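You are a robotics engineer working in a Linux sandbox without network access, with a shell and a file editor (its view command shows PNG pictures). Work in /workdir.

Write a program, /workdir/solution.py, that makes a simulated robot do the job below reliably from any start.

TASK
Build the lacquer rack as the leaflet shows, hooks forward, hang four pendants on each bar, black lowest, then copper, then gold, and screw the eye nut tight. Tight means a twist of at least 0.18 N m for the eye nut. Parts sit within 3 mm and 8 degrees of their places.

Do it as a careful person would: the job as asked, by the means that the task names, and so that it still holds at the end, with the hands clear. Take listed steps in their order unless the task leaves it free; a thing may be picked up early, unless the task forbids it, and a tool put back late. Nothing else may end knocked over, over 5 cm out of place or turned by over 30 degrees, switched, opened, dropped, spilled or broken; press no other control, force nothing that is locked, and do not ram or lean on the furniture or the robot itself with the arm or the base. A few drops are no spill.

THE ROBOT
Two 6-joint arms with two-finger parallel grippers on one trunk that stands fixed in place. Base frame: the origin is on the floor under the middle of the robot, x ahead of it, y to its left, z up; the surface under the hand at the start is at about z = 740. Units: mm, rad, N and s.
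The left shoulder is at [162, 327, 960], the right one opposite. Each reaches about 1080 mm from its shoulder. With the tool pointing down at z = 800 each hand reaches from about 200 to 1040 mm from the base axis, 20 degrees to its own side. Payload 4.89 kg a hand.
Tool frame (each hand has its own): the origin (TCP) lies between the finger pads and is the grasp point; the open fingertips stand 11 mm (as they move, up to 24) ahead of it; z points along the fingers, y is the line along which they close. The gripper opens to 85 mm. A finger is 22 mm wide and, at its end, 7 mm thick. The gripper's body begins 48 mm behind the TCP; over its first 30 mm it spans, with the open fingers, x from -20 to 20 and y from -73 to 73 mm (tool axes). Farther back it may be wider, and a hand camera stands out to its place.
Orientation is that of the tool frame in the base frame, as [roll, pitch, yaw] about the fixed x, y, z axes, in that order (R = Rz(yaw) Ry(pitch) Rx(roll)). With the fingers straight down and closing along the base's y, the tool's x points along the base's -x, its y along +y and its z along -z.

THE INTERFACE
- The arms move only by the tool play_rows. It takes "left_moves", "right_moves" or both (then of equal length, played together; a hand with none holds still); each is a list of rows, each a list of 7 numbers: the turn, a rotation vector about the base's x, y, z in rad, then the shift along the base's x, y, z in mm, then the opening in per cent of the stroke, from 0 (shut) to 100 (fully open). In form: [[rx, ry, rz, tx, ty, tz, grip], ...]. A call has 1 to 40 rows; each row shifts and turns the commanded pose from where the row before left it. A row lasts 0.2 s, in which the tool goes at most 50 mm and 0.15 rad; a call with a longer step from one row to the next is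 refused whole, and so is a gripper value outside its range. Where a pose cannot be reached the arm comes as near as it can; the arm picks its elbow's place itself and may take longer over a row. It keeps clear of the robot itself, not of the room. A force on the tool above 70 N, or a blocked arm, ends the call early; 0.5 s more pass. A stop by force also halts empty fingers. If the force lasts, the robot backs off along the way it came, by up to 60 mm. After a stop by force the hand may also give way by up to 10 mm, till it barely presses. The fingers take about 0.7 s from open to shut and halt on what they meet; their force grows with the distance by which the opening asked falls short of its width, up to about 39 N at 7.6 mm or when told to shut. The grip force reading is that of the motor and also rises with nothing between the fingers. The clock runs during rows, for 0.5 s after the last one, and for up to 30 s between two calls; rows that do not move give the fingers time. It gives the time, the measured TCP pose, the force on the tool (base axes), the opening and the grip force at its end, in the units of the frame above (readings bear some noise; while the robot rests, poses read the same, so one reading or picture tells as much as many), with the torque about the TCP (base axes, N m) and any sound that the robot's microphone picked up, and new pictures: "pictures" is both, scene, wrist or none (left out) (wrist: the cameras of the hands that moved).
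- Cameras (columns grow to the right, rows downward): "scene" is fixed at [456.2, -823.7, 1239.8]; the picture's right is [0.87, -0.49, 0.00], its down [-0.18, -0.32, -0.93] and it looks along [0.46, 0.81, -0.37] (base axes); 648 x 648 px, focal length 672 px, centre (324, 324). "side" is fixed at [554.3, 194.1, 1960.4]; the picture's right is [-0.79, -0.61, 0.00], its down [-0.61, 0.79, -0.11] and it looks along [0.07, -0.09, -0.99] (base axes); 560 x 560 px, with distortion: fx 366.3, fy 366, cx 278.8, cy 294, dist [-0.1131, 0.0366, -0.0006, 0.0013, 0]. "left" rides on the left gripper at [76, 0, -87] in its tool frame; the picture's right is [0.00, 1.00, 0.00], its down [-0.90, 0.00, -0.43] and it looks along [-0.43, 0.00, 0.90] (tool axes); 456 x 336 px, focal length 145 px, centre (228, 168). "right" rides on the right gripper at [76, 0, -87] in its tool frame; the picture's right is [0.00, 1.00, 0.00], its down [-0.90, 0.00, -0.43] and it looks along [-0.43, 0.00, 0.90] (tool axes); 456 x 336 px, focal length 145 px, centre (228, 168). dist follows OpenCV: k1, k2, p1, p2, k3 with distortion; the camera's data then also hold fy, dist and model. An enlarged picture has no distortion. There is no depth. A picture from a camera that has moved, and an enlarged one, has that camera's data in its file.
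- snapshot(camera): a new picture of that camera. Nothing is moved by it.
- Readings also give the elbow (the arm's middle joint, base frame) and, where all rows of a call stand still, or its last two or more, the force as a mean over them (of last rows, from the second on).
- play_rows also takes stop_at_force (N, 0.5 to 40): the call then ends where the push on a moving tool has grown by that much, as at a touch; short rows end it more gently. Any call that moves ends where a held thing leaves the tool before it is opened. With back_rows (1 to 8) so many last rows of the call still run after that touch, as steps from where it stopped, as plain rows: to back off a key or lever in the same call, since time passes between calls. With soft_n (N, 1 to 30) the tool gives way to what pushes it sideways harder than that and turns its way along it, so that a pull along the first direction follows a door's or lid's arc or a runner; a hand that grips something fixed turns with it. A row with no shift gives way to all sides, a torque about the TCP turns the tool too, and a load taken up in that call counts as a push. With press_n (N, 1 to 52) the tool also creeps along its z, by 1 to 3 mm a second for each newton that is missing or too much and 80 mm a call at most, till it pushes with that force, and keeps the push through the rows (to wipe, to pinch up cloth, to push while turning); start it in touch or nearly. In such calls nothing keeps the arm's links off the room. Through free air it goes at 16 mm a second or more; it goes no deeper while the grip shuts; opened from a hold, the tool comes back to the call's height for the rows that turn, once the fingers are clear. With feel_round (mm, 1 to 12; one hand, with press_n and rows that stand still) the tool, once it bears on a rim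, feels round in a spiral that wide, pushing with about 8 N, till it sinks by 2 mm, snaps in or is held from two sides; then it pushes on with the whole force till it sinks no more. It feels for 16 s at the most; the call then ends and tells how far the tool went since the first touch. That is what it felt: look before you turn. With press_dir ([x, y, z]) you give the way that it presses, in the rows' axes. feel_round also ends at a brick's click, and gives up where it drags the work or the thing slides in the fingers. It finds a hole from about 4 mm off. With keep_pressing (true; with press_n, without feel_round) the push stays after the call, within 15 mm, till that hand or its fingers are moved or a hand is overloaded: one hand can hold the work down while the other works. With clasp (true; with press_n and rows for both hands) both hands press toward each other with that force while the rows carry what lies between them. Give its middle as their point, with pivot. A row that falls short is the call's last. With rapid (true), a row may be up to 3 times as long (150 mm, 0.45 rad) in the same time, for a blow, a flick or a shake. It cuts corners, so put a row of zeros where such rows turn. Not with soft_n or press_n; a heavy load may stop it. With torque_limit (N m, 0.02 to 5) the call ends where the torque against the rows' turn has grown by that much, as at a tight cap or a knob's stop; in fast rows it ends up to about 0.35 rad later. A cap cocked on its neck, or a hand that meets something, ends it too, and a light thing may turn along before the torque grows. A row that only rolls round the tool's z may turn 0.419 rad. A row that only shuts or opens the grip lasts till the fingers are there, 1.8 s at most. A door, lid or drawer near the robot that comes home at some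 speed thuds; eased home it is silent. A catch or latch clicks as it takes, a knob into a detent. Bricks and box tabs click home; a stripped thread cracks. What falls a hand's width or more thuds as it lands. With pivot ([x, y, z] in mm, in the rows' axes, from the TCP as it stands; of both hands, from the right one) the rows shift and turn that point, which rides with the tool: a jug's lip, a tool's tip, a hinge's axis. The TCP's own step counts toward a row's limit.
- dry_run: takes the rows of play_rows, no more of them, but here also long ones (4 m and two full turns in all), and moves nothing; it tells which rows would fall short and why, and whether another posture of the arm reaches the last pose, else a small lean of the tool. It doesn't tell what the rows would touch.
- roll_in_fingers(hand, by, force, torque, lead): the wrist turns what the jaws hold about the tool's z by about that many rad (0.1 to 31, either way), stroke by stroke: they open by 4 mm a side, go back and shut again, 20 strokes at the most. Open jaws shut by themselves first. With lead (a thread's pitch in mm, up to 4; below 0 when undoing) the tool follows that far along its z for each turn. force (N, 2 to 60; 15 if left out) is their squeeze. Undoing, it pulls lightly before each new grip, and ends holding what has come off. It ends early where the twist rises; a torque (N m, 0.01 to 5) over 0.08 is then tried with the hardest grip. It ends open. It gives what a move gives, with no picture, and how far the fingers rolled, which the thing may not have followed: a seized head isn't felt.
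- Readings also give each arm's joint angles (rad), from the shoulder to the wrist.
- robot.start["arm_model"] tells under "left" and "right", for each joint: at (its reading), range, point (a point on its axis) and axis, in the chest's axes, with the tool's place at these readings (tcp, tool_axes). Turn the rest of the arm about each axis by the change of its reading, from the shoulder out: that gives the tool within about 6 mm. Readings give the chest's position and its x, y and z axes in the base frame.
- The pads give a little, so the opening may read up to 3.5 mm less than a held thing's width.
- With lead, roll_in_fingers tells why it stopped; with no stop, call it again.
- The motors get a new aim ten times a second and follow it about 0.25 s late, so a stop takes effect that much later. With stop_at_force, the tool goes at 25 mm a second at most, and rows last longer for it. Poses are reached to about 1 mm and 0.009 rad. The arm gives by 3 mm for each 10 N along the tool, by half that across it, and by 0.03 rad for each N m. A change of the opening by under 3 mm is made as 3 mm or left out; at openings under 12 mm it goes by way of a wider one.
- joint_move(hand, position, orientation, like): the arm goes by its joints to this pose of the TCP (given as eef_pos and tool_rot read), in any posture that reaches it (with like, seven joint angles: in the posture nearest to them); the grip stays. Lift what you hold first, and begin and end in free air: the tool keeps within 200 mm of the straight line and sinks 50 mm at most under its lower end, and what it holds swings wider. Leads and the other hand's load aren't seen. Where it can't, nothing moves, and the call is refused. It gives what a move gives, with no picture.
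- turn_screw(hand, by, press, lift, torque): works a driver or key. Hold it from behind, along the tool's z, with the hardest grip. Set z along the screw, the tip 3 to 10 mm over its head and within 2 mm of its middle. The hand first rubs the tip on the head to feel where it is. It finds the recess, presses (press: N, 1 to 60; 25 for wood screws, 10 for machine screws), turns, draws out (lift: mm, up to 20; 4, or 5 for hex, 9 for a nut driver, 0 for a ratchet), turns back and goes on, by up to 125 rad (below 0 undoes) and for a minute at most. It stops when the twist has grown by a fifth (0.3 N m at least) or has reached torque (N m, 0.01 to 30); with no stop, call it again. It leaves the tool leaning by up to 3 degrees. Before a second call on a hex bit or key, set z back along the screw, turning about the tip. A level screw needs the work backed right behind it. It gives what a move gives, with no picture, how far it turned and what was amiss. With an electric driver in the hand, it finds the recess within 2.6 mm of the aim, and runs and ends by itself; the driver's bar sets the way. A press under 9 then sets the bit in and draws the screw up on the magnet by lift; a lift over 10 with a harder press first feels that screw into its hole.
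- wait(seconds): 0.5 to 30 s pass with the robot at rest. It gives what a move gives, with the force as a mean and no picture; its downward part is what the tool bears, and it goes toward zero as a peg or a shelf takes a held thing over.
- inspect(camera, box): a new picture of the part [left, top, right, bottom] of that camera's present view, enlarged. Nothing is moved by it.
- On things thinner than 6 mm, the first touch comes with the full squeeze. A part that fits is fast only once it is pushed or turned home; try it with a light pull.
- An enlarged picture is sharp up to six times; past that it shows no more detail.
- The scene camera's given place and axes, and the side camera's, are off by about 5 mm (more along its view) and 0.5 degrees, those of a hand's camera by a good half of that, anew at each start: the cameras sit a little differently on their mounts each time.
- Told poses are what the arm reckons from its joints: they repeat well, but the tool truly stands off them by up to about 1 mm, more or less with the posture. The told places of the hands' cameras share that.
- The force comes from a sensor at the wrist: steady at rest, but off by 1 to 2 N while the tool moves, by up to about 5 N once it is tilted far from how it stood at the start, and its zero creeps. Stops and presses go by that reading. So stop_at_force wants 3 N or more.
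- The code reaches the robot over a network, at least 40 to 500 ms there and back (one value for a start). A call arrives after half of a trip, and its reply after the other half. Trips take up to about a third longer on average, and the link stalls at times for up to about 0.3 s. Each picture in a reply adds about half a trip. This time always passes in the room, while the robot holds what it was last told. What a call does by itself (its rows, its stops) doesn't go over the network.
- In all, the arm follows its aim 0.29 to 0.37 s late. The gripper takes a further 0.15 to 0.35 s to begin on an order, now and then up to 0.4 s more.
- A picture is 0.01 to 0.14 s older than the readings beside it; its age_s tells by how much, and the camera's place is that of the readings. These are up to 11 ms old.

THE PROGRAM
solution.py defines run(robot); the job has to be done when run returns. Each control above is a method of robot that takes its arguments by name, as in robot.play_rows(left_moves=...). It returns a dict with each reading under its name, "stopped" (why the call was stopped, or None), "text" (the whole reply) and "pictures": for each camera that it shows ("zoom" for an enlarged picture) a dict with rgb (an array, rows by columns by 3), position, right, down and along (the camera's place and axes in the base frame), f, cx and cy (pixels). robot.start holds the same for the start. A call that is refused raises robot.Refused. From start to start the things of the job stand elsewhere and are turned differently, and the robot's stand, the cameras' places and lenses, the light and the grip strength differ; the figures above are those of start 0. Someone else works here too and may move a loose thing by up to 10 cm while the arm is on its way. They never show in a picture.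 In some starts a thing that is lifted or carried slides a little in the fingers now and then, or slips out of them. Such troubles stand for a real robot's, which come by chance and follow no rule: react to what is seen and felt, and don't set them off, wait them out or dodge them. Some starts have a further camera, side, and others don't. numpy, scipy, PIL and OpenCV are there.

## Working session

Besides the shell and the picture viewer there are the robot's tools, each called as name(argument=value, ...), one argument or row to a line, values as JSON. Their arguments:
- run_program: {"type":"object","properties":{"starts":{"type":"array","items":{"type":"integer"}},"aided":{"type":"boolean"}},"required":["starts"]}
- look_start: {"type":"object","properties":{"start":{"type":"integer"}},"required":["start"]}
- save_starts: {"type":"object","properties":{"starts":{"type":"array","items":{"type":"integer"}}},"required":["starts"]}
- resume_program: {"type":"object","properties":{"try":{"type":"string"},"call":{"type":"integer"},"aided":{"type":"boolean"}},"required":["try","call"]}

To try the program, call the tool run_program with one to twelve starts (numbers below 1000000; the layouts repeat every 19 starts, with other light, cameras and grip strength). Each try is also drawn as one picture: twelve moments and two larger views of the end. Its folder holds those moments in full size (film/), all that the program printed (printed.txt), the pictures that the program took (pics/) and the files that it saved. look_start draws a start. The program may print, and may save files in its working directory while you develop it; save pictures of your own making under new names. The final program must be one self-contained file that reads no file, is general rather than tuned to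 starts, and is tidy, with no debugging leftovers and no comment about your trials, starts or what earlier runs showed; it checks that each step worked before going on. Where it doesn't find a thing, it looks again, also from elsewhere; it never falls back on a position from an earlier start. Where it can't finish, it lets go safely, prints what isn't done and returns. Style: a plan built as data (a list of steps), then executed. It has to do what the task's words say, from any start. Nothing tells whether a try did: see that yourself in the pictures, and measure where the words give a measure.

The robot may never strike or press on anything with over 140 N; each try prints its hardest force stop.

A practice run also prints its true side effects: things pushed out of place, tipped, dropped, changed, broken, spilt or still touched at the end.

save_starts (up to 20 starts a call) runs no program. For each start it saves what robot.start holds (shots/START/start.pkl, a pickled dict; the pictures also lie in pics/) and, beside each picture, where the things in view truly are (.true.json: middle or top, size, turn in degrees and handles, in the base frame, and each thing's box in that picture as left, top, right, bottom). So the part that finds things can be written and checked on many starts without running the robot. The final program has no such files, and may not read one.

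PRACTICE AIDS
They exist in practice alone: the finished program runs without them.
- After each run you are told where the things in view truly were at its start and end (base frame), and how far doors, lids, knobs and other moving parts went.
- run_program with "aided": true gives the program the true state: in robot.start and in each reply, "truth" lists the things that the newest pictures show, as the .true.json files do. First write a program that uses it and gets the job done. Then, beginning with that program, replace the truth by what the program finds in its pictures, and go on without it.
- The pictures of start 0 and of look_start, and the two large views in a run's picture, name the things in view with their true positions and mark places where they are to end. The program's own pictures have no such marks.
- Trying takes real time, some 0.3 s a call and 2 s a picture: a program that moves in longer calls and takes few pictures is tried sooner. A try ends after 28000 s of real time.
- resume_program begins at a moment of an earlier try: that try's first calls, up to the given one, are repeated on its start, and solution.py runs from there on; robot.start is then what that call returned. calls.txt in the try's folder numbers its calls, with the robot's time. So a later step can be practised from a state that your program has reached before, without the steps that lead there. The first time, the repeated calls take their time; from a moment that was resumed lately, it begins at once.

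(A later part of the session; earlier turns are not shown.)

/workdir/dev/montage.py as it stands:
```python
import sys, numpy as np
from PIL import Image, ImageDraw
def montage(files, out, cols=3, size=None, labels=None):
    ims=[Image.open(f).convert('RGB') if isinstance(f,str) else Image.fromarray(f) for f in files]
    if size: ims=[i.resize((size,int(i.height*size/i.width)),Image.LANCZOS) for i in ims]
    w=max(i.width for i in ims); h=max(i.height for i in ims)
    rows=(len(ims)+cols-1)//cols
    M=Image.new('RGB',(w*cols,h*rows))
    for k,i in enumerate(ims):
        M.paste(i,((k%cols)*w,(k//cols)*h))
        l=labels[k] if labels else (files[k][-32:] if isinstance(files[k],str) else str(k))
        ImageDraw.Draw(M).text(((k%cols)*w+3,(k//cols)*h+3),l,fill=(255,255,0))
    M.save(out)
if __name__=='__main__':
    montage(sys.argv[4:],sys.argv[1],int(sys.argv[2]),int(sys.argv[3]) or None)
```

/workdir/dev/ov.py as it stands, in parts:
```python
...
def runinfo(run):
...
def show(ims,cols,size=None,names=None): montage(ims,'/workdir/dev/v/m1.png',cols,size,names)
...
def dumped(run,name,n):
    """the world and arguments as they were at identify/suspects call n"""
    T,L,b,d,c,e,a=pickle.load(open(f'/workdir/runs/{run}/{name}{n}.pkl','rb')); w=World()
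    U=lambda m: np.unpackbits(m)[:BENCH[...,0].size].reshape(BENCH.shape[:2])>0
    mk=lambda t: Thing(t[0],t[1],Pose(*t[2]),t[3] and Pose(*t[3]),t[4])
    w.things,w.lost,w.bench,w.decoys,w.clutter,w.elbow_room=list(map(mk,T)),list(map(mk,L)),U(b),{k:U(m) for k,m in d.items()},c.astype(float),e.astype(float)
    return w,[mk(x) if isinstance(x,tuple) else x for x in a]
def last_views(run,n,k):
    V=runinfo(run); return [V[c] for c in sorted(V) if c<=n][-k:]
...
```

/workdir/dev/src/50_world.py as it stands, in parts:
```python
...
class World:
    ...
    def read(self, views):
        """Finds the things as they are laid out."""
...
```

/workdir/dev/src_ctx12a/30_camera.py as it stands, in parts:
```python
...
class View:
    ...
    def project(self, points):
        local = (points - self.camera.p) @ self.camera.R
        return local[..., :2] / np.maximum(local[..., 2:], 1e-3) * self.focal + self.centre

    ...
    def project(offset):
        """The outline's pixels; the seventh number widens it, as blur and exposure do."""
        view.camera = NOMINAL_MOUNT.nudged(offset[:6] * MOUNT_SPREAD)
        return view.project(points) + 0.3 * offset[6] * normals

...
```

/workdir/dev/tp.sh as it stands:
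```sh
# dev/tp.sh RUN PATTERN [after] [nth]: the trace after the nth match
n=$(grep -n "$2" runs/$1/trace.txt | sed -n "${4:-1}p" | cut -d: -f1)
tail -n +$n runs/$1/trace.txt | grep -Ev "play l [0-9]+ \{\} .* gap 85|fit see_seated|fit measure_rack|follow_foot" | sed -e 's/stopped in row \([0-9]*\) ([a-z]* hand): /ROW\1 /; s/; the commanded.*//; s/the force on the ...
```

View /workdir/runs/030_start66/film.png

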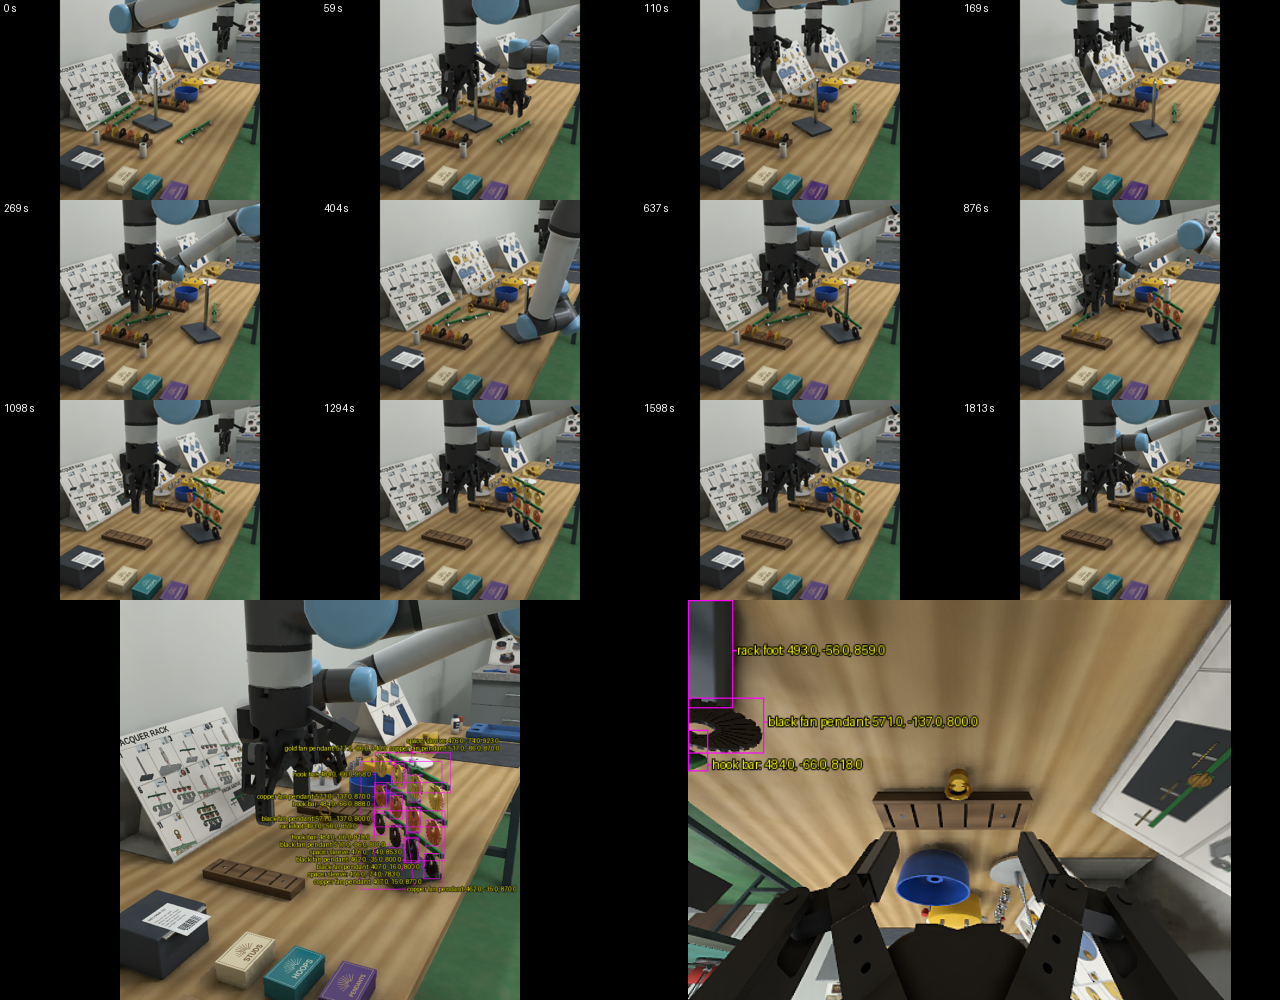

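```bash
cd /workdir; cat dev/src/20_shapes.py | sed -n 60,171p; grep -n "^TWINS\|^SPINS\|^RESTS" -A7 dev/src/45_survey.py | head -50; bash dev/tf.sh 030_start66 | grep -v "see_held\|fit hang\|see_post" | sed -n 53,72p | cut -c1-190
```

```text
            i, j = np.triu_indices(n + 1)
            points.append(np.c_[i, j - i, n - j] / n @ face)
        return np.vstack(points)


def thin_out(points, spacing):
    return points[np.unique(np.round(points / spacing).astype(int), axis=0, return_index=True)[1]]


class Shape:
    """Convex pieces of one colour, further pieces of other colours, and the rims of through holes."""

    def __init__(self, coloured, other=(), holes=()):
        self.coloured = [Piece(c) for c in coloured]
        self.pieces = self.coloured + [Piece(c) for c in other]
        self.holes = holes
        self.corners = np.vstack([piece.corners for piece in self.pieces])
        self.low = np.array([piece.corners.min(0) for piece in self.pieces])
        self.high = np.array([piece.corners.max(0) for piece in self.pieces])

    def distance(self, points, limit=20.0):
        """A lower bound of the distance to the nearest of the points, told up to a limit."""
        points = points[((points > self.low.min(0) - limit) & (points < self.high.max(0) + limit)).all(1)]
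        for piece, low, high in zip(self.pieces, self.low, self.high):
            if limit <= 0 or not len(points):
                break
            near = points[((points > low - limit) & (points < high + limit)).all(1)]
            if len(near):
                limit = min(limit, piece.distance(near).min())
        return limit

    def skin(self):
        return thin_out(np.vstack([piece.skin(3.0) for piece in self.pieces]), 3.0)

    def hides(self, pose, eye, points, reach=1.0):
        back = pose.inverse()
        eye, points = back @ eye, back @ points
        rays, hidden = unit(points - eye), np.zeros(len(points), bool)
        for piece in self.pieces:
            to_middle = piece.middle - eye
            near = to_middle @ to_middle - (rays @ to_middle) ** 2 < piece.radius ** 2
            if near.any():
                hidden[near] |= piece.crosses(eye, points[near], reach)
        return hidden


# Every part's frame has x forward and z up, as the part sits in the finished rack.
PLATE_TOP, POST_TOP, STUD_TOP = 16.0, 224.0, 238.0
SLEEVE_LENGTH, HUB_HEIGHT = 54.0, 16.0
HOOKS = (-37.5, 37.5, -112.5, 112.5)   # in an order that keeps a bar balanced
HOOK_LINE = ((4, 10), (10, 10), (19, 2.7), (33, 14))
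PENDANT_RADIUS, EYE_HEIGHT = 25.0, 8.0
HUNG = vec(19.8, 0, -10)
SLOTS = np.arange(-90.0, 91, 36)
SLOT_HEIGHT = 30.0
NUT_RADIUS, RING_RADIUS, RING_WIRE, RING_HEIGHT = 13.0, 13.5, 2.65, 28.8


def hook_pieces():
    return [np.vstack([box([x], (y - 2.5, y + 2.5), (z - 1.2, z + 1.2)) for x, z in ends])
            for y in HOOKS for ends in zip(HOOK_LINE, HOOK_LINE[1:])]


def ring_pieces():
    wire = circle(RING_WIRE, count=10) + (0, RING_RADIUS, 0)
    cuts = [wire @ turn(X, a).T + RING_HEIGHT * Z for a in np.arange(-60, 241, 25)]
    return [np.vstack(pair) for pair in zip(cuts, cuts[1:])]


DISC = turned((PENDANT_RADIUS - 0.4, -1.5), (PENDANT_RADIUS - 0.4, 1.5))[:, [2, 0, 1]]
EYE = (circle(1.0, count=12) * (6.6, 8.0, 0))[:, [2, 0, 1]] + EYE_HEIGHT * Z
PLATE = box((-30, 80), (-80, 80), (0.5, PLATE_TOP - 0.5))
STAND = box((-106, 106), (-30, 30), (0, 20))
POST = [np.vstack([box((-4, 4), (-8, 8), (PLATE_TOP, POST_TOP - 7)), box((-3, 3), (-3, 3), [POST_TOP])]),
        turned((3, POST_TOP), (3, STUD_TOP))]
SHAPES = {
    "foot": Shape([PLATE], POST),
    "post": Shape(POST),
    "sleeve": Shape([turned((13, 0), (13, SLEEVE_LENGTH))]),
    "bar": Shape([bevelled(4, 122.5, 3.3, 14.3, 1.2), bevelled(11, 14, 0, HUB_HEIGHT, 0.4)], hook_pieces()),
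    "pendant": Shape([DISC], holes=[EYE]),
    "nut": Shape([turned((NUT_RADIUS, 0), (NUT_RADIUS, 13.3), (9.5, 17))] + ring_pieces()),
    "stand": Shape([STAND]),
    "stocked stand": Shape([STAND], [DISC + (x, 0, SLOT_HEIGHT) for x in SLOTS]),
}


@functools.lru_cache(maxsize=None)
def hand_shape(gap):
    """The gripper with its camera at an opening, in the tool frame."""
    inner, tip = gap / 2, fingertip(gap)
    elbow_y, elbow_z = np.interp(gap, (0, 85), (55.5, 62.0)), np.interp(gap, (0, 42, 85), (-64.0, -75.0, -88.0))
    finger = [
        np.vstack([box((-11, 11), (inner, inner + 7), (tip - 37.5, tip - 3)), box((-8, 8), (inner, inner + 7), [tip])]),
        np.vstack([box((-8, 8), (inner + 7, inner + 10), [tip - 5]),
                   box((-13.5, 13.5), (inner + 2, inner + 15), [tip - 34])]),
        np.vstack([box((-13.5, 13.5), (inner + 2, inner + 15), [tip - 34]),
                   box((-13.5, 13.5), (inner + 2, inner + 32), (tip - 47, tip - 56))]),
        np.vstack([box((-19.5, 19.5), (inner + 2, inner + 14), (tip - 39, tip - 50)),
                   box((-19.5, 19.5), (7, 20), (-72, -84))]),
        np.vstack([box((-13.5, 13.5), (inner + 20, inner + 32), (tip - 47, tip - 56)),
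                   box((-13.5, 13.5), (elbow_y - 7, elbow_y + 7), (elbow_z - 7, elbow_z + 7))]),
        np.vstack([box((-13.5, 13.5), (elbow_y - 7, elbow_y + 7), (elbow_z - 7, elbow_z + 7)),
                   box((-13.5, 13.5), (24, 37), (-77, -91))]),
    ]
    body = [np.vstack([box((-14, 14), (-15, 15), [-48]), box((-30, 30), (-38, 38), (-76, -103))]),
            turned((38.5, -100), (40, -150)),
            box((-56, -30), (-16, 16), (-121, -82))]
    camera = [box((-14, 14), (-15, 15), (-30, -1)) @ turn(Y, -25.5).T + (76, 0, -87),
              box((30, 90), (-15, 15), (-128, -106))]
    return Shape(finger + [c * (1, -1, 1) for c in finger] + body, camera)
24:RESTS = {
25-    "stocked stand": [Rest(Pose(), 6)],
26-    "foot": [Rest(Pose((-25, 0, 0)), 6, (0, 180))],
27-    "bar": [Rest(pose, 3, (0, 180))
28-            for pose in (Pose(), Pose((8, 0, 11), turn(Y, -90)), Pose(HUB_HEIGHT * Z, turn(X, 180)))],
29-    "sleeve": [Rest(Pose(), 360), Rest(Pose((-27, 0, 13), turn(Y, 90)), 15)],
30-    "nut": [Rest(Pose((-17, 0, 16.5), turn(Y, 108.6)), 30, tuple(range(0, 360, 45))),
31-            Rest(Pose(), 360, (0, 45, 90, 135))],
--
34:SPINS = [Pose(R=turn(Z, yaw)) for yaw in range(0, 360, 15)]
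35-# The turns that leave a kind of thing looking the same.
36:TWINS = {"foot": SPINS[:1], "bar": SPINS[:1], "pendant": SPINS[::12], "nut": SPINS[::12],
37-         "sleeve": SPINS + [Pose(SLEEVE_LENGTH * Z, turn(X, 180)) @ spin for spin in SPINS]}
38-ROUND_AXIS = {"pendant": "x", "nut": "z"}
39-PENDANT_TINTS = {"black": (0.03, -0.15, -1.75), "copper": (0.53, 0.27, -0.85), "gold": (0.11, 0.62, -0.68)}
40-
41-
42-def levelled(kind, pose):
43-    """The nearest pose in which a thing rests on level ground. A nut that lies is rolled about its own axis."""
[148 338s] EXAMINE nut(801,-182,754)up(-0.22,0.00,0.97)
[154 358s] best_spin m0.88/0.82 n422 at (802.7,-180.9,740.2) up(0.01,0.00,1.00)
[154 358s]   -> nut(803,-181,749)up(-0.00,0.00,1.00)
[154 358s] PICK sleeve (623,208,740) left w26 lean40>0 s15 -> (477,-75,756) up (-0.00,-0.00,1.00)
[157 381s]   fit see_resting sleeve m0.90 e0.00 n220 d (1.6,0.1,0.0) (0.0,0.0,0.0) at (624.8,208.0,740.0) 0.0
[158 386s] p l 8 {'stop_': 10} (615.5,208.1,786.3) F (0.3,-0.7,0.1) gap 42.3 
[159 388s] p l 1 {} (615.4,208.3,786.7) F (-0.2,-0.8,0.2) gap 25.5 
[164 404s] p l 22 {'stop_': 15} (469.2,-68.5,802.6) F (0.9,-3.7,6.2) gap 25.5 
[165 406s] p l 1 {} (469.2,-68.5,802.6) F (0.1,-1.0,0.9) gap 41.5 
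[167 408s] PICK bar (500,-300,740) right w22 lean40>106 s13 -> (477,-75,810) up (-0.00,0.00,1.00)
[170 416s]   fit see_resting bar m0.96 e0.76 n223 d (-1.1,0.0,0.0) (0.0,0.0,0.2) at (498.8,-300.2,740.0) -164.3
[171 420s] p r 8 {'stop_': 10} (501.9,-311.6,768.2) F (0.1,-0.9,1.4) gap 38.0 
[172 422s] p r 1 {} (501.8,-311.6,768.2) F (-0.2,-0.9,1.1) gap 22.0 
[177 440s] p r 17 {'stop_': 15} (468.7,-66.1,839.1) F (-1.8,-1.9,9.5) gap 22.0 
[178 442s] p r 1 {} (468.7,-66.1,839.1) F (-0.3,0.2,1.8) gap 38.9 
[180 444s] PICK black pendant (655,135,770) left w50 lean15>0 s-1 -> (518,-86,800) up (-0.00,0.00,1.00)
[183 451s]   fit see_resting pendant m0.80 e0.00 n153 d (-0.6,-0.5,0.2) (-0.3,2.5,-0.0) at (654.5,134.6,770.2) -180.0
[184 456s] p l 8 {'stop_': 10} (645.3,134.5,785.5) F (0.3,-0.2,0.8) gap 59.7 
[185 458s] p l 1 {} (645.1,134.4,785.3) F (0.4,-0.3,0.7) gap 49.6 
[187 464s] best_spin m0.68/0.67 n226 at (555.2,-43.6,816.6) up(-0.03,-0.01,1.00)
```

```bash
cd /workdir; grep -h "nut" runs/030_start66/trace.txt | sed -n 14,26p | cut -c1-170; echo; echo == 106; grep -h "nut" runs/030_start106/trace.txt | grep -v suspects | head -34 | cut -c1-160; echo == 69;  grep -h "nut" runs/030_start69/trace.txt | grep -v suspects | head -22 | cut -c1-160
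```

```text
[264 619s] suspects nut(754,-222,748)up(0.00,0.00,1.00) nut(746,-222,754)up(-0.95,0.00,-0.32) nut(706,-170,754)up(-0.95,0.00,-0.32) nut(734,-112,754)up(-0.95,0.00,-0.32) 
[264 619s] EXAMINE nut(754,-222,748)up(0.00,0.00,1.00)
[270 645s]   -> nut(754,-221,749)up(-0.00,-0.00,1.00)
[447 1121s] TROUBLE no grip on the nut is free
[483 1180s] review [('nut', 'gold')]
[483 1180s] suspects nut(755,-223,748)up(0.00,0.00,1.00) nut(1024,558,754)up(-0.95,0.00,-0.32) nut(1026,632,754)up(-0.95,0.00,-0.32) nut(1026,635,754)up(-0.95,0.00,-0.32)
[483 1180s] EXAMINE nut(755,-223,748)up(0.00,0.00,1.00)
[489 1206s]   -> nut(754,-221,749)up(0.00,-0.00,1.00)
[489 1206s] TROUBLE no grip on the nut is free
[525 1281s] review [('nut', 'gold')]
[525 1281s] suspects nut(753,-222,748)up(0.00,0.00,1.00) nut(744,-222,754)up(-0.95,0.00,-0.32) nut(1006,640,754)up(-0.95,0.00,-0.32) nut(1006,642,754)up(-0.95,0.00,-0.32)
[525 1281s] EXAMINE nut(753,-222,748)up(0.00,0.00,1.00)
[531 1308s]   -> nut(754,-221,749)up(0.00,0.00,1.00)

== 106
[25 38s] read ('foot(777,-56) bar(983,-3) bar(577,-101) bar(890,-27) sleeve(991,272) sleeve(887,248) sleeve(941,-282) nut(1006,-302)', [])
[62 141s] PICK nut (1006,-302,757) right wNone lean33>6 s5 -> (950,-90,757) up (-0.95,0.00,-0.32)
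[64 146s]   fit see_resting nut m0.75 e0.00 n193 d (-1.3,1.0,0.0) (-0.0,-0.0,-2.3) at (1004.6,-300.9,756.5) -131.7
[71 164s] EXAMINE nut(947,-82,754)up(-0.95,0.00,-0.32)
[77 176s]   -> nut(940,-80,754)up(-0.95,0.00,-0.32)
[77 176s] PICK nut (937,-87,757) right wNone lean25>67 s11 -> (710,-120,757) up (-0.95,0.00,-0.32)
[79 203s]   fit see_resting nut m0.49 e0.00 n238 d (-0.2,-1.6,0.0) (-0.9,-2.1,-5.2) at (937.1,-89.0,756.6) -111.0
[79 203s] TROUBLE the nut isn't where it was
[110 254s] review [('nut', 'gold')]
[110 254s] EXAMINE nut(940,-81,754)up(-0.94,-0.08,-0.32)
[117 282s]   -> nut(940,-80,754)up(0.95,-0.00,-0.32)
[117 282s] PICK nut (937,-87,757) right wNone lean25>22 s6 -> (710,-120,757) up (-0.95,0.00,-0.32)
[119 308s]   fit see_resting nut m0.46 e0.00 n320 d (-0.8,-0.5,0.0) (-5.6,-13.2,1.8) at (935.8,-87.6,756.6) -75.5
[119 308s] TROUBLE the nut isn't where it was
[150 358s] review [('nut', 'gold')]
[150 358s] EXAMINE nut(939,-81,754)up(-0.94,-0.14,-0.32)
[157 384s]   -> nut(939,-79,754)up(-0.95,0.00,-0.32)
[157 384s] PICK nut (936,-87,757) right wNone lean33>66 s6 -> (710,-120,757) up (-0.95,0.00,-0.32)
[159 404s]   fit see_resting nut m0.46 e0.00 n361 d (1.8,-0.1,0.0) (-6.5,-14.7,3.9) at (938.0,-87.0,756.6) -71.4
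[159 404s] TROUBLE the nut isn't where it was
[190 456s] review [('nut', 'gold')]
[190 456s] EXAMINE nut(940,-81,754)up(-0.94,-0.07,-0.32)
[197 480s]   -> nut(940,-80,754)up(-0.95,0.00,-0.32)
[197 480s] PICK nut (937,-87,757) left wNone lean38>-53 s3 -> (950,-90,757) up (-0.95,-0.00,-0.32)
[200 508s]   fit see_resting nut m0.49 e0.00 n352 d (1.1,-2.9,0.0) (-8.7,-20.4,2.7) at (937.6,-90.0,756.6) -62.9
[200 508s] TROUBLE the nut isn't where it was
[231 558s] review [('nut', 'gold')]
[231 558s] EXAMINE nut(940,-81,754)up(-0.95,-0.04,-0.32)
[238 583s]   -> nut(940,-80,754)up(0.95,-0.00,-0.32)
[238 583s] PICK nut (936,-87,757) right wNone lean25>21 s2 -> (710,-120,757) up (-0.95,0.00,-0.32)
[240 604s]   fit see_resting nut m0.47 e0.00 n314 d (-0.6,-0.5,0.0) (-3.1,-7.0,-0.0) at (935.9,-87.4,756.6) -92.3
[247 620s] EXAMINE nut(713,-113,754)up(-0.95,0.00,-0.32)
[253 636s]   -> nut(713,-113,754)up(-0.95,0.00,-0.32)
[253 636s] PICK nut (706,-117,757) right wNone lean0>122 s12 -> (710,-120,757) up (-0.95,0.00,-0.32)
== 69
[25 30s] read ('foot(701,67) bar(539,5) bar(862,3) bar(934,30) sleeve(979,285) sleeve(913,205) sleeve(713,-234) nut(909,-175)', [])
[98 208s] PICK nut (909,-175,757) right wNone lean0>148 s10 -> (770,-60,757) up (-0.95,0.00,-0.32)
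[101 216s]   fit see_resting nut m0.85 e0.00 n367 d (0.8,0.0,0.0) (0.5,0.9,-1.3) at (910.3,-175.4,756.5) 59.6
[108 233s] EXAMINE nut(770,-52,754)up(-0.95,0.00,-0.32)
[114 250s]   -> nut(762,-61,754)up(0.95,-0.00,-0.32)
[114 250s] PICK nut (759,-68,757) left w26 lean43>-109 s11 -> (740,-60,745) up (-0.22,0.00,0.97)
[117 278s]   fit see_resting nut m0.20 e0.00 n345 d (0.2,-0.3,0.0) (0.9,2.7,-0.5) at (759.2,-68.6,756.6) -118.1
[117 278s] TROUBLE the nut isn't where it was
[148 321s] review [('bar', 'green'), ('nut', 'gold')]
[155 350s] EXAMINE nut(751,-55,754)up(-0.95,0.00,-0.32)
[162 389s]   -> nut(762,-61,754)up(0.95,-0.00,-0.32)
[173 430s] PICK nut (760,-69,757) left w26 lean43>-106 s6 -> (740,-60,745) up (-0.22,0.00,0.97)
[175 438s]   fit see_resting nut m0.13 e0.00 n350 d (-1.7,2.2,0.0) (0.3,1.0,-2.4) at (758.4,-66.4,756.6) -112.1
[175 438s] TROUBLE the nut isn't where it was
[206 480s] review [('bar', 'green'), ('nut', 'gold')]
[212 502s] EXAMINE nut(756,-69,748)up(0.00,0.00,1.00)
[218 537s]   -> nut(756,-70,749)up(-0.00,0.00,1.00)
[838 1916s] PICK nut (756,-70,740) right w26 lean0>141 s12 -> (481,29,966) up (0.00,0.00,1.00)
[841 1923s]   fit see_resting nut m0.85 e0.00 n200 d (3.9,0.5,0.0) (0.0,0.0,19.7) at (760.2,-69.1,740.0) 7.6
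[845 1936s]   fit see_held nut m0.80 e0.00 n233 d (-0.1,-0.0,-0.3) (0.0,-0.0,0.4) at (497.3,27.6,986.2) -89.9
[845 1936s]   fit see_held nut m0.81 e0.00 n233 d (0.1,-0.0,-0.6) (0.0,0.4,0.4) at (497.5,27.6,985.9) -89.9
```

```bash
cd /workdir; bash dev/tp.sh 030_start63 "PICK foot" 34 | cut -c1-150; echo; for r in runs/029_* runs/030_*; do echo "$(basename $r): $(grep -A4 "PICK foot" $r/trace.txt | grep -v see_resting | sed -e 's/\[[0-9]* [0-9]*s\]//; s/up (.*//; s/play [lr] [0-9]* {[^}]*}//; s/stopped in row.*asked.*/touch/; s/stopped in row \([0-9]*\).*left the tool.*/LEFT\1/' | sed -n '1p;4p' | tr -s ' \n' ' ' | cut -c1-170)"; done
```

```text
[35 82s] PICK foot (764,155,740) left w8 lean40>66 s20 -> (533,79,740) up (0.00,0.00,1.00)
[37 90s]   fit see_resting foot m0.90 e0.73 n200 d (-0.7,2.4,0.0) (0.0,0.0,0.3) at (763.0,157.3,740.0) -23.8
[38 94s] p l 8 {'stop_': 10} (759.3,148.4,821.2) F (-1.3,1.0,0.2) gap 35.5 
[39 96s] p l 1 {} (759.6,148.0,821.6) F (0.8,0.0,0.5) gap 8.1 
[40 101s] TROUBLE ROW20 the held thing left the tool
[41 102s] p l 1 {} (638.6,106.3,834.2) F (-1.1,0.9,0.1) gap 0.0 
[42 104s] p l 1 {} (638.6,106.3,834.2) F (-1.1,0.7,-0.2) gap 35.9 
[66 150s] review []
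[66 150s] PICK foot (670,141,740) left w8 lean40>71 s21 -> (532,79,740) up (0.00,-0.00,1.00)
[68 160s]   fit see_resting foot m0.89 e0.84 n197 d (-0.6,2.4,0.0) (-0.0,0.0,0.1) at (669.6,143.0,740.0) -19.3
[69 164s] p l 8 {'stop_': 10} (666.7,134.4,820.9) F (-2.0,0.8,0.3) gap 35.5 
[70 166s] p l 1 {} (666.5,134.2,821.1) F (-2.3,0.8,0.3) gap 8.1 
[71 172s] TROUBLE ROW21 the held thing left the tool
[72 173s] p l 1 {} (549.1,79.7,833.2) F (-1.6,1.0,0.1) gap 0.0 
[73 174s] p l 1 {} (549.1,79.7,833.3) F (-1.4,0.8,0.0) gap 35.9 
[97 221s] review []
[97 221s] PICK bar (501,270,740) left w22 lean0>0 s12 -> (590,390,740) up (0.00,0.00,1.00)
[99 230s]   fit see_resting bar m0.96 e0.91 n236 d (-0.3,-0.3,0.0) (0.0,0.0,-0.1) at (500.6,270.0,740.0) 169.0
[100 235s] p l 8 {'stop_': 10} (500.7,270.2,767.8) F (-0.3,-0.3,0.2) gap 36.6 
[101 237s] p l 1 {} (500.7,270.3,767.9) F (-0.4,-0.2,0.0) gap 0.0 
[102 239s] p l 1 {} (500.7,270.3,767.9) F (-0.3,-0.4,0.3) gap 35.9 
[103 242s] TROUBLE the fingers missed the bar
[105 248s] p l 2 {} (499.7,410.6,1050.0) F (0.3,-0.1,0.0) gap 84.7 
[108 252s] p l 7 {} (509.9,159.4,1049.5) F (0.0,-0.2,-0.1) gap 84.7 
[111 257s] p l 14 {} (680.6,191.0,1050.2) F (-0.4,1.6,-0.7) gap 84.7 
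[114 263s] p l 14 {} (729.8,159.5,1049.6) F (-0.1,-0.1,-0.2) gap 84.7 
[117 267s] p l 8 {} (719.9,429.5,1050.1) F (0.3,-0.4,0.0) gap 84.7 
[120 273s] p l 21 {} (879.7,429.4,1080.1) F (-0.9,1.2,0.3) gap 84.7 
[123 277s] p l 7 {} (859.9,169.9,1080.5) F (-0.3,1.6,0.1) gap 84.7 
[126 281s] p l 7 {} (880.4,430.4,1079.6) F (-0.5,1.1,-0.1) gap 84.7 
[127 287s] p l 21 {} (500.1,410.9,1049.4) F (-0.1,0.0,0.0) gap 84.7 
[127 287s] review [('bar', 'green')]
[127 287s] suspects bar(474,318,749)up(0.00,0.00,1.00) bar(475,320,749)up(0.00,0.00,1.00) bar(460,285,749)up(0.00,0.00,1.00) bar(495,420,749)up(0.00,0
[127 287s] EXAMINE bar(474,318,749)up(0.00,0.00,1.00)

029_start106:  PICK foot (777,-56,740) right w8 lean40>94 s20 -> (569,-20,740) (569.6,-30.6,831.2) F (1.7,1.6,-9.5) gap 8.0 touch 
029_start38:  PICK foot (878,-5,740) right w8 lean40>84 s19 -> (620,-21,740) (618.4,-29.9,822.0) F (1.2,2.3,-20.4) gap 7.9 
029_start43:  PICK foot (781,29,740) left w8 lean40>-90 s19 -> (520,30,740) (523.0,39.2,822.3) F (0.8,0.7,-18.2) gap 8.1 
029_start48:  PICK foot (831,-120,740) right w8 lean40>90 s19 -> (571,-120,740) (572.4,-128.7,821.4) F (2.1,-0.2,-19.5) gap 8.1 
029_start52:  PICK foot (858,43,740) left w8 lean40>-74 s20 -> (618,-21,740) (614.7,-12.1,821.2) F (-0.8,-2.0,-16.8) gap 8.0 
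029_start53:  PICK foot (746,-82,740) right w8 lean40>88 s20 -> (520,-66,740) (527.7,-75.7,835.1) F (2.2,-4.2,-12.2) gap 8.0 touch 
029_start54:  PICK foot (733,-16,740) right w8 lean40>85 s20 -> (500,-19,740) (500.5,-30.0,822.2) F (-0.1,0.3,-17.5) gap 8.2 
029_start55:  PICK foot (808,73,740) left w8 lean40>-86 s20 -> (570,80,740) (573.1,90.0,834.7) F (-1.9,-1.6,-15.2) gap 8.0 touch 
029_start56:  PICK foot (758,78,740) left w8 lean40>-84 s20 -> (520,30,740) (518.5,38.3,822.3) F (0.0,1.5,-18.0) gap 7.9 
029_start58:  PICK foot (827,-76,740) right w8 lean40>94 s19 -> (569,-120,740) (570.0,-129.9,833.4) F (0.9,1.8,-11.3) gap 8.2 touch 
029_start59:  PICK foot (704,-126,740) right w8 lean40>-60 s20 -> (496,-119,740) (490.8,-110.2,822.3) F (0.2,1.3,-20.0) gap 8.0 
029_start60:  PICK foot (742,-71,740) right w8 lean40>74 s19 -> (510,-121,740) (506.1,-129.4,822.2) F (0.0,-0.2,-16.7) gap 8.1 
030_start106:  PICK foot (777,-56,740) right w8 lean40>94 s20 -> (569,-21,740) (569.4,-29.8,830.2) F (-0.1,2.1,7.2) gap 8.0 
030_start43:  PICK foot (781,30,740) left w8 lean40>-90 s19 -> (521,30,740) (522.4,42.1,821.5) F (0.5,-0.2,-20.8) gap 8.1 
030_start57:  PICK foot (878,-5,740) right w8 lean40>84 s19 -> (620,-21,740) (620.1,-31.1,827.5) F (2.9,-1.5,-4.1) gap 8.0 
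030_start61:  PICK foot (808,23,740) left w8 lean40>-95 s19 -> (569,30,740) (573.1,40.5,835.5) F (1.7,0.3,-12.9) gap 8.1 touch 
030_start62:  PICK foot (780,30,740) left w8 lean40>-90 s19 -> (520,29,740) (522.1,37.9,821.9) F (1.5,0.1,-16.9) gap 8.0 
030_start63:  PICK foot (764,155,740) left w8 lean40>66 s20 -> (533,79,740) TROUBLE LEFT20 
030_start64:  PICK foot (684,-83,740) right w8 lean40>-89 s20 -> (500,-70,740) (500.2,-60.7,822.3) F (1.9,-1.2,-16.4) gap 8.1 
030_start65:  PICK foot (645,-41,740) right w8 lean40>-73 s21 -> (499,-20,740) (495.7,-10.2,822.6) F (1.1,-1.4,-18.3) gap 8.1 
030_start66:  PICK foot (716,-74,740) right w8 lean40>-18 s21 -> (480,-70,740) TROUBLE LEFT22 
030_start67:  PICK foot (831,-120,740) right w8 lean40>90 s19 -> (570,-120,740) (576.3,-128.0,830.8) F (7.3,3.1,14.9) gap 7.9 
030_start69:  PICK foot (701,67,740) left w8 lean40>74 s20 -> (482,30,740) (478.7,20.3,823.7) F (-1.5,4.3,-12.9) gap 8.0 
030_start89:  PICK foot (799,-102,740) right w8 lean40>92 s20 -> (570,-120,740) (573.6,-129.2,832.6) F (-1.7,-0.8,-15.2) gap 8.0 touch 
```

```bash
cd /workdir; cat dev/ov.py; sed -n 42,199p dev/src/45_survey.py
```

```text
"""ov(run, call, [(kind, pose)...]) -> picture of a look with outlines"""
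exec(open('/workdir/dev/common.py').read())
@functools.lru_cache(None)
def runinfo(run):
    P=recs.pics(run); M={}; Q={}
    for p in P:
        if p['cam'] in HANDS and p['zoom'] and abs(p['f']-290)<8 and p['state'][p['cam']+'_finger_gap']>80 and Q.get(p['cam'],0)<.75:
            m,q=calibrate_mount(p)
            if q>Q.get(p['cam'],0): M[p['cam']],Q[p['cam']]=m,q
    V={}
    for p in P:
        if p['cam'] in HANDS and p['zoom']:
            h=p['cam']; T=tpose(p['state'],h); v=View(p,T@M[h],T,p['state'][h+'_finger_gap']); v.name=h; v.raw=p['rgb']; v.truth=p['state'].get('truth'); V[p['call']]=v
    S=[v for c,v in V.items() if c<25 and 225<v.focal<240]
    for h in HANDS:
        b=bench_colour([v for v in S if v.name==h])
        for v in V.values():
            if v.name==h: v.bench=b
    return V
def callview(run,n):
    """n as in trace.txt (refused calls aren't counted there)"""
    return runinfo(run)[n]
def lying_nut(x,y,yaw): return Pose((x,y,756.5),turn(Z,yaw+180)@turn(Y,108.6))
def show(ims,cols,size=None,names=None): montage(ims,'/workdir/dev/v/m1.png',cols,size,names)
def grey(m): return np.repeat((m*255).astype('u1')[...,None],3,2)
def dumped(run,name,n):
    """the world and arguments as they were at identify/suspects call n"""
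    T,L,b,d,c,e,a=pickle.load(open(f'/workdir/runs/{run}/{name}{n}.pkl','rb')); w=World()
    U=lambda m: np.unpackbits(m)[:BENCH[...,0].size].reshape(BENCH.shape[:2])>0
    mk=lambda t: Thing(t[0],t[1],Pose(*t[2]),t[3] and Pose(*t[3]),t[4])
    w.things,w.lost,w.bench,w.decoys,w.clutter,w.elbow_room=list(map(mk,T)),list(map(mk,L)),U(b),{k:U(m) for k,m in d.items()},c.astype(float),e.astype(float)
    return w,[mk(x) if isinstance(x,tuple) else x for x in a]
def last_views(run,n,k):
    V=runinfo(run); return [V[c] for c in sorted(V) if c<=n][-k:]
def tell(t): return f"{t.name} {t.middle.round(1)} up{t.pose.R[2].round(2)}"
def levelled(kind, pose):
    """The nearest pose in which a thing rests on level ground. A nut that lies is rolled about its own axis."""
    if kind == "nut" and pose.R[2, 2] < 0.9:
        pose = pose @ Pose(R=turn(Z, np.degrees(np.arctan(pose.R[2, 1] / pose.R[2, 0]))))
    ups = [pose.R @ twin.R @ rest.pose.R[2] for rest in RESTS[kind] if rest.level for twin in TWINS[kind]]
    ups += [unit(Z - pose.R[2, 0] * pose.R[:, 0] + 1e-9)] * (kind == "pendant")
    up, middle = max(ups, key=lambda up: up[2]), SHAPES[kind].pieces[0].middle
    R = turn(np.cross(up, Z) + 1e-9, angle(up, Z)) @ pose.R
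    return Pose(pose @ middle - R @ middle, R)


def within(place, radius):
    """The part of the bench round a place."""
    return np.linalg.norm((BENCH - place)[..., :2], axis=-1) < radius


def bench_colour(views):
    """The commonest colour that a camera sees in the bench's plane."""
    seen = []
    for view in views:
        pixels, shown = view.shows(BENCH[100:320:4, 80:-80:4].reshape(-1, 3))
        seen.append(log_colours(sample(view.rgb, pixels[shown])))
    seen = np.vstack(seen)
    seen = seen[(seen[:, RED] > 0.03) & (seen[:, YELLOW] > 0.15)]
    near = (np.abs(seen - np.median(seen, 0)) < (0.08, 0.15, 1.0)).all(1)
    return np.median(seen[near], 0)


def top_view(views, measure, height, bodies=()):
    """A measure of the views' pixels as seen from above, at a height over the bench, past some known bodies."""
    points = BENCH + height * Z
    total, weight = np.zeros((2, *BENCH.shape[:2]), np.float32)
    for view in views:
        pixels, shown = view.shows(points)
        shown = shown * (1 - sample(view.silhouette(bodies, 2), pixels))
        steep = shown * np.abs(unit(points - view.camera.p)[..., 2]) ** 4
        total += steep * sample(measure(view), pixels)
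        weight += steep
    return total / (weight + 0.02)


def like(*colours):
    return lambda view: view.likeness(*colours)


def not_wood(view):
    return cv2.dilate(1 - view.likeness("wood"), np.ones((3, 3), np.uint8))


def peaks(picture, least, count):
    """The cells of the highest peaks of a map of the bench."""
    cells = np.argwhere((picture == ndimage.maximum_filter(picture, 11)) & (picture > least))
    return sorted(map(tuple, cells), key=lambda cell: -picture[cell])[:count]


def likely_places(views, kind, colours, rest, area, count, others=()):
    """The places (x, y, yaw) within an area where the top view looks most like a thing at rest."""
    bodies = [rest.pose @ piece.corners for piece in SHAPES[kind].coloured]
    corners, colours = np.vstack(bodies), [*colours, *PENDANT_TINTS] if kind == "stocked stand" else colours
    height = (corners[:, 2].max() + corners[:, 2].min()) / 2
    known = [pose @ piece.corners for shape, pose in others for piece in shape.coloured]
    picture = top_view(views, like(*colours), height, [body for body in known if body[:, 2].max() > TABLE + height + 3])
    half = int(np.linalg.norm(corners[:, :2], axis=1).max() / CELL) + 8
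    best, yaws = np.zeros((2, *picture.shape))
    for yaw in np.arange(0, 180, rest.yaw_step):
        stamp = np.zeros((2 * half + 1, 2 * half + 1), np.uint8)
        for body in bodies:
            cells = (body @ turn(Z, yaw).T)[:, 1::-1] / CELL + half
            cv2.fillConvexPoly(stamp, cv2.convexHull((cells * 16).astype(np.int32)), 1, shift=4)
        away = ndimage.distance_transform_edt(stamp == 0)
        around = (away > 2) & (away < 7)
        score = area * cv2.filter2D(picture, -1, stamp / stamp.sum() - around / around.sum())
        yaws[score > best], best = yaw, np.maximum(best, score)
    return [(*BENCH[cell][:2], yaws[cell]) for cell in peaks(best, 0.08, count)]


def nearest_views(views, place):
    """The four views that show a place best from above."""
    views = [view for view in views if view.frames(view.project(place), -20) and unit(view.camera.p - place)[2] > 0.5]
    return sorted(views, key=lambda view: np.linalg.norm(view.camera.p - place) / view.focal)[:4]


def resting_freedoms(kind, pose, spread, tilted=False):
    """The ways in which a thing that rests may be off by about `spread` mm."""
    swing = np.degrees(spread / np.linalg.norm(SHAPES[kind].corners @ pose.R[:2].T, axis=1).max())
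    free = [freedoms(x=spread, y=spread)]
    if kind != "sleeve" or abs(pose.R[2, 2]) < 0.9:
        free.append(freedoms(rz=swing))
    if kind == "nut" and pose.R[2, 2] < 0.9:
        free.append(freedoms(pose.R, rz=10))
    if tilted:
        free += [freedoms(z=spread), freedoms(pose.R, rx=swing, ry=2 * spread, rz=swing)]
    return np.vstack(free)


def slot_freedoms(pose):
    return freedoms(pose.R, x=1.5, y=2, z=0.5, rx=3, ry=2)


def search(views, kind, colour, area, count, others, rests, tilted=False):
    """Fits of the things of a kind that the views show within an area, the best first."""
    found, distinct = [], []
    for rest, shade in itertools.product(rests, shades(colour)):
        for x, y, yaw in likely_places(views, kind, shade, rest, area, count, others):
            seeing = nearest_views(views, vec(x, y, TABLE + 15))
            for pose in (flat(x, y, yaw + twin) @ rest.pose for twin in rest.twins):
                found.append(fit(SHAPES[kind], colour, pose, seeing, resting_freedoms(kind, pose, 4.0, tilted), others))
    for one in sorted(found, key=lambda one: -one.score):
        skin = one.pose @ SHAPES[kind].skin
        if tilted or all(SHAPES[kind].distance(other.pose.inverse() @ skin) > 0 for other in distinct):
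            distinct.append(one)
    return distinct


def best_spin(views, kind, colour, pose, free, others):
    """The best fit of a thing whose turn about its own round axis isn't known."""
    if kind not in ROUND_AXIS:
        return fit(SHAPES[kind], colour, pose, views, free, others)
    axis = ROUND_AXIS[kind]
    free = np.vstack([free, freedoms(pose.R, **{"r" + axis: 8})])
    spins = [Pose(R=turn(np.eye(3)["xyz".index(axis)], spin)) for spin in range(0, 360, 30)]
    fits = [fit(SHAPES[kind], colour, pose @ spin, views, free, others) for spin in spins]
    most = max(one.count for one in fits)
    return max(fits, key=lambda one: one.match * (one.count + most))


def can_lie(kind, found, others):
    """Whether a fit stays out of the bench and some other things, and touches one of them or is very clear."""
    skin = found.pose @ SHAPES[kind].skin
    gap = min([skin[:, 2].min() - TABLE] + [shape.distance(place.inverse() @ skin, 30.0) for shape, place in others])
    return -4 < gap < (30 if found.match > CLEAR_MATCH else 6)


def search_fallen(views, kind, colour, area, others):
    """Fits of a thing that may lie any way up, on the bench or on something low."""
    rests = [replace(rest, pose=rest.pose + lift * Z) for rest in RESTS[kind] for lift in (0, 9, 18)]
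    found = [one for one in search(views, kind, colour, area, 2, others, rests, True) if can_lie(kind, one, others)]
    return [best_spin(views, kind, colour, one.pose, resting_freedoms(kind, one.pose, 1.2, True), others)
            for one in found[:3]]


def pendant_colour(views, pose):
    """The colour of the pendant that stands in a slot, or None if none is seen there."""
    face = np.array([(0, y, z) for y in (-19, -15, -11, 11, 15, 19) for z in range(0, 17, 4) if math.hypot(y, z) < 22])
    seen = [np.zeros((0, 3))]
    for view in views:
        ray = unit(pose.inverse() @ view.camera.p)
        if abs(ray[0]) > 0.2 and ray[2] > 0.6:
            pixels, shown = view.shows(pose @ face)
            shown &= ~SHAPES["pendant"].hides(pose @ Pose(36 * np.sign(ray[0]) * X), view.camera.p, pose @ face)
            seen.append(sample(view.tint, pixels[shown]))
    seen = np.vstack(seen)
    if len(seen) < 10:
        return None
    misses = {colour: np.linalg.norm((np.median(seen, 0) - tint) * (1, 0.7, 0.35))
              for colour, tint in PENDANT_TINTS.items()}
    colour = min(misses, key=misses.get)
    return colour if misses[colour] < 0.27 else None
```

```bash
cd /workdir; export OMP_NUM_THREADS=1 OPENBLAS_NUM_THREADS=1; grep -n "def draw" -A12 dev/common.py; sed -n 1,12p dev/common.py; grep -n "search_fallen\|best_spin\|  ->" runs/030_start69/trace.txt | head -14 | cut -c1-200; cat > /tmp/b1.py <<'E'
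exec(open('/workdir/dev/ov.py').read())
ims=[]
for run,n in (('030_start69',114),('030_start106',77)):
    V=last_views(run,n,3)
    w,(s,)=dumped(run,'identify',n)
    for v in V:
        px=v.project(s.middle); r=int(45*v.focal/np.linalg.norm(v.camera.p-s.middle)); x,y=map(int,px)
        im=np.pad(v.raw,((r,r),(r,r),(0,0)))[y:y+2*r,x:x+2*r]; ims.append(cv2.resize(im,(330,330),interpolation=cv2.INTER_CUBIC))
    c=[c for c in sorted(runinfo(run)) if c>n][0]; v=runinfo(run)[c]; ims.append(cv2.resize(v.raw,(330,243)))
show(ims,4,(330,330))
E
python3 /tmp/b1.py
```

```text
35:def draw(v,items,k=2,crop=None):
36-    im=cv2.resize(getattr(v,'raw',v.rgb.astype('u1')),None,fx=k,fy=k,interpolation=cv2.INTER_CUBIC); U=[]
37-    for shape,pose,*o in items:
38-        p,n,c=outline(shape,pose,v,*o); uv=(v.project(p)+.5)*k-.5; U.append(uv)
39-        for u,cc in zip(uv,c): im[int(round(u[1])),int(round(u[0]))]=(255,0,255) if cc else (0,255,255)
40-    if crop:
41-        U=np.vstack(U); m=((U.min(0)+U.max(0))/2 if len(U) else np.array([400,300])).astype(int); x=np.clip(m[0]-crop//2,0,im.shape[1]-crop); y=np.clip(m[1]-crop//2,0,im.shape[0]-crop); im=im[y:y+crop,x:x+crop]
42-    return im
43-def cached(s):
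44-    V=[]
45-    for p,c,h,b,n in pickle.load(open(f'/workdir/dev/cache/V{s}.pkl','rb')):
46-        v=View(p,Pose(*c),Pose(*h),85,b); v.name=n; v.raw=p['rgb']; V.append(v)
47-    return V
import sys,pickle,json,glob,time; sys.path.insert(0,'/workdir/dev')
import recs
from montage import montage
exec(compile(recs.source(),'src','exec'))
np.set_printoptions(precision=2,suppress=True,linewidth=200)
def tpose(s,h): return Pose(s[h+'_eef_pos'],Rotation.from_euler('xyz',s[h+'_tool_rot']).as_matrix())
def told(p): return Pose(p['position'],np.array([p['right'],p['down'],p['along']]).T)
def truth(start):
    T={}
    for f in glob.glob(f'/workdir/shots/{start%19}/pics/*.true.json'):
        for t in json.load(open(f))['things']: T[(t['name'],tuple(t['centre']))]=t
    return list(T.values())
31:[62 122s] search_fallen m0.96/0.77 n737 at (555.0,101.0,741.2) up(0.05,0.00,1.00) | m0.96/0.77 n737 at (555.0,101.0,741.2) up(0.05,0.00,1.00)
32:[62 122s] best_spin m0.96/0.77 n737 at (555.0,101.1,741.2) up(0.04,-0.00,1.00)
33:[62 122s]   -> bar(555,101,749)up(0.00,0.00,1.00)
63:[114 250s] search_fallen m0.60/0.58 n580 at (774.6,-69.5,759.5) up(-0.91,-0.41,-0.10) | m0.60/0.58 n580 at (774.6,-69.5,759.5) up(-0.91,-0.41,-0.10)
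64:[114 250s] best_spin m0.33/0.24 n558 at (765.6,-63.4,758.7) up(-0.91,-0.34,-0.25)
65:[114 250s]   -> nut(762,-61,754)up(0.95,-0.00,-0.32)
84:[155 350s] search_fallen m0.95/0.73 n725 at (781.6,65.5,744.2) up(-0.26,0.00,0.97) | m0.95/0.73 n725 at (781.6,65.5,744.2) up(-0.26,0.00,0.96)
85:[155 350s] best_spin m0.86/0.61 n727 at (780.4,65.5,742.9) up(-0.16,0.00,0.99)
86:[155 350s]   -> bar(779,65,753)up(-0.26,0.00,0.97)
89:[162 389s] search_fallen m0.82/0.68 n590 at (760.0,-69.0,752.9) up(0.92,0.38,0.10) | m0.82/0.68 n590 at (760.0,-69.0,752.9) up(0.92,0.38,0.10)
90:[162 389s] best_spin m0.21/0.18 n416 at (741.6,-55.0,755.3) up(0.10,-0.94,-0.34)
91:[162 389s]   -> nut(762,-61,754)up(0.95,-0.00,-0.32)
117:[212 502s] search_fallen m0.91/0.74 n701 at (595.7,-116.7,751.1) up(1.00,-0.00,0.01) | m0.91/0.74 n702 at (595.7,-116.7,751.1) up(1.00,-0.00,0.01)
118:[212 502s] best_spin m0.91/0.74 n702 at (595.7,-116.7,751.1) up(1.00,-0.00,0.01)Traceback (most recent call last):
  File "/tmp/b1.py", line 10, in <module>
    show(ims,4,(330,330))
    ~~~~^^^^^^^^^^^^^^^^^
  File "<string>", line 24, in show
  File "/workdir/dev/montage.py", line 5, in montage
    if size: ims=[i.resize((size,int(i.height*size/i.width)),Image.LANCZOS) for i in ims]
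                                     ~~~~~~~~~~~~~^~~~~~~~
TypeError: unsupported operand type(s) for /: 'tuple' and 'int'
```

View /workdir/dev/v/m1.png

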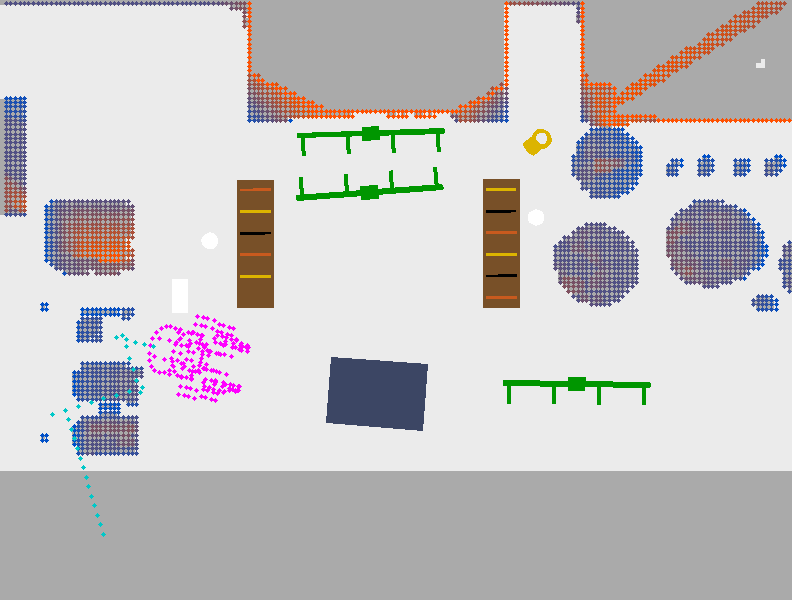

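```bash
cd /workdir; export OMP_NUM_THREADS=1 OPENBLAS_NUM_THREADS=1; sed -i 's/show(ims,4,(330,330))/show(ims,4,330)/' /tmp/b1.py; python3 /tmp/b1.py; bash dev/tp.sh 030_start69 "PICK nut" 9 | cut -c1-150
```

```text
[98 208s] PICK nut (909,-175,757) right wNone lean0>148 s10 -> (770,-60,757) up (-0.95,0.00,-0.32)
[101 216s]   fit see_resting nut m0.85 e0.00 n367 d (0.8,0.0,0.0) (0.5,0.9,-1.3) at (910.3,-175.4,756.5) 59.6
[102 220s] p r 8 {'stop_': 10} (907.2,-179.6,770.3) F (-0.6,-0.3,0.0) gap 38.1 
[103 221s] p r 1 {} (907.2,-179.6,770.6) F (-0.7,-0.9,0.4) gap 25.9 
[105 229s] p r 2 {'stop_': 10} (770.1,-55.4,777.7) F (-0.5,-0.2,0.5) gap 25.3 ROW2 touch
[107 232s] p r 1 {} (769.9,-55.6,778.7) F (-0.6,-0.5,0.1) gap 38.4 
[108 233s] EXAMINE nut(770,-52,754)up(-0.95,0.00,-0.32)
[114 250s] search_fallen m0.60/0.58 n580 at (774.6,-69.5,759.5) up(-0.91,-0.41,-0.10) | m0.60/0.58 n580 at (774.6,-69.5,759.5) up(-0.91,-0.41,-0.10)
[114 250s] best_spin m0.33/0.24 n558 at (765.6,-63.4,758.7) up(-0.91,-0.34,-0.25)
```

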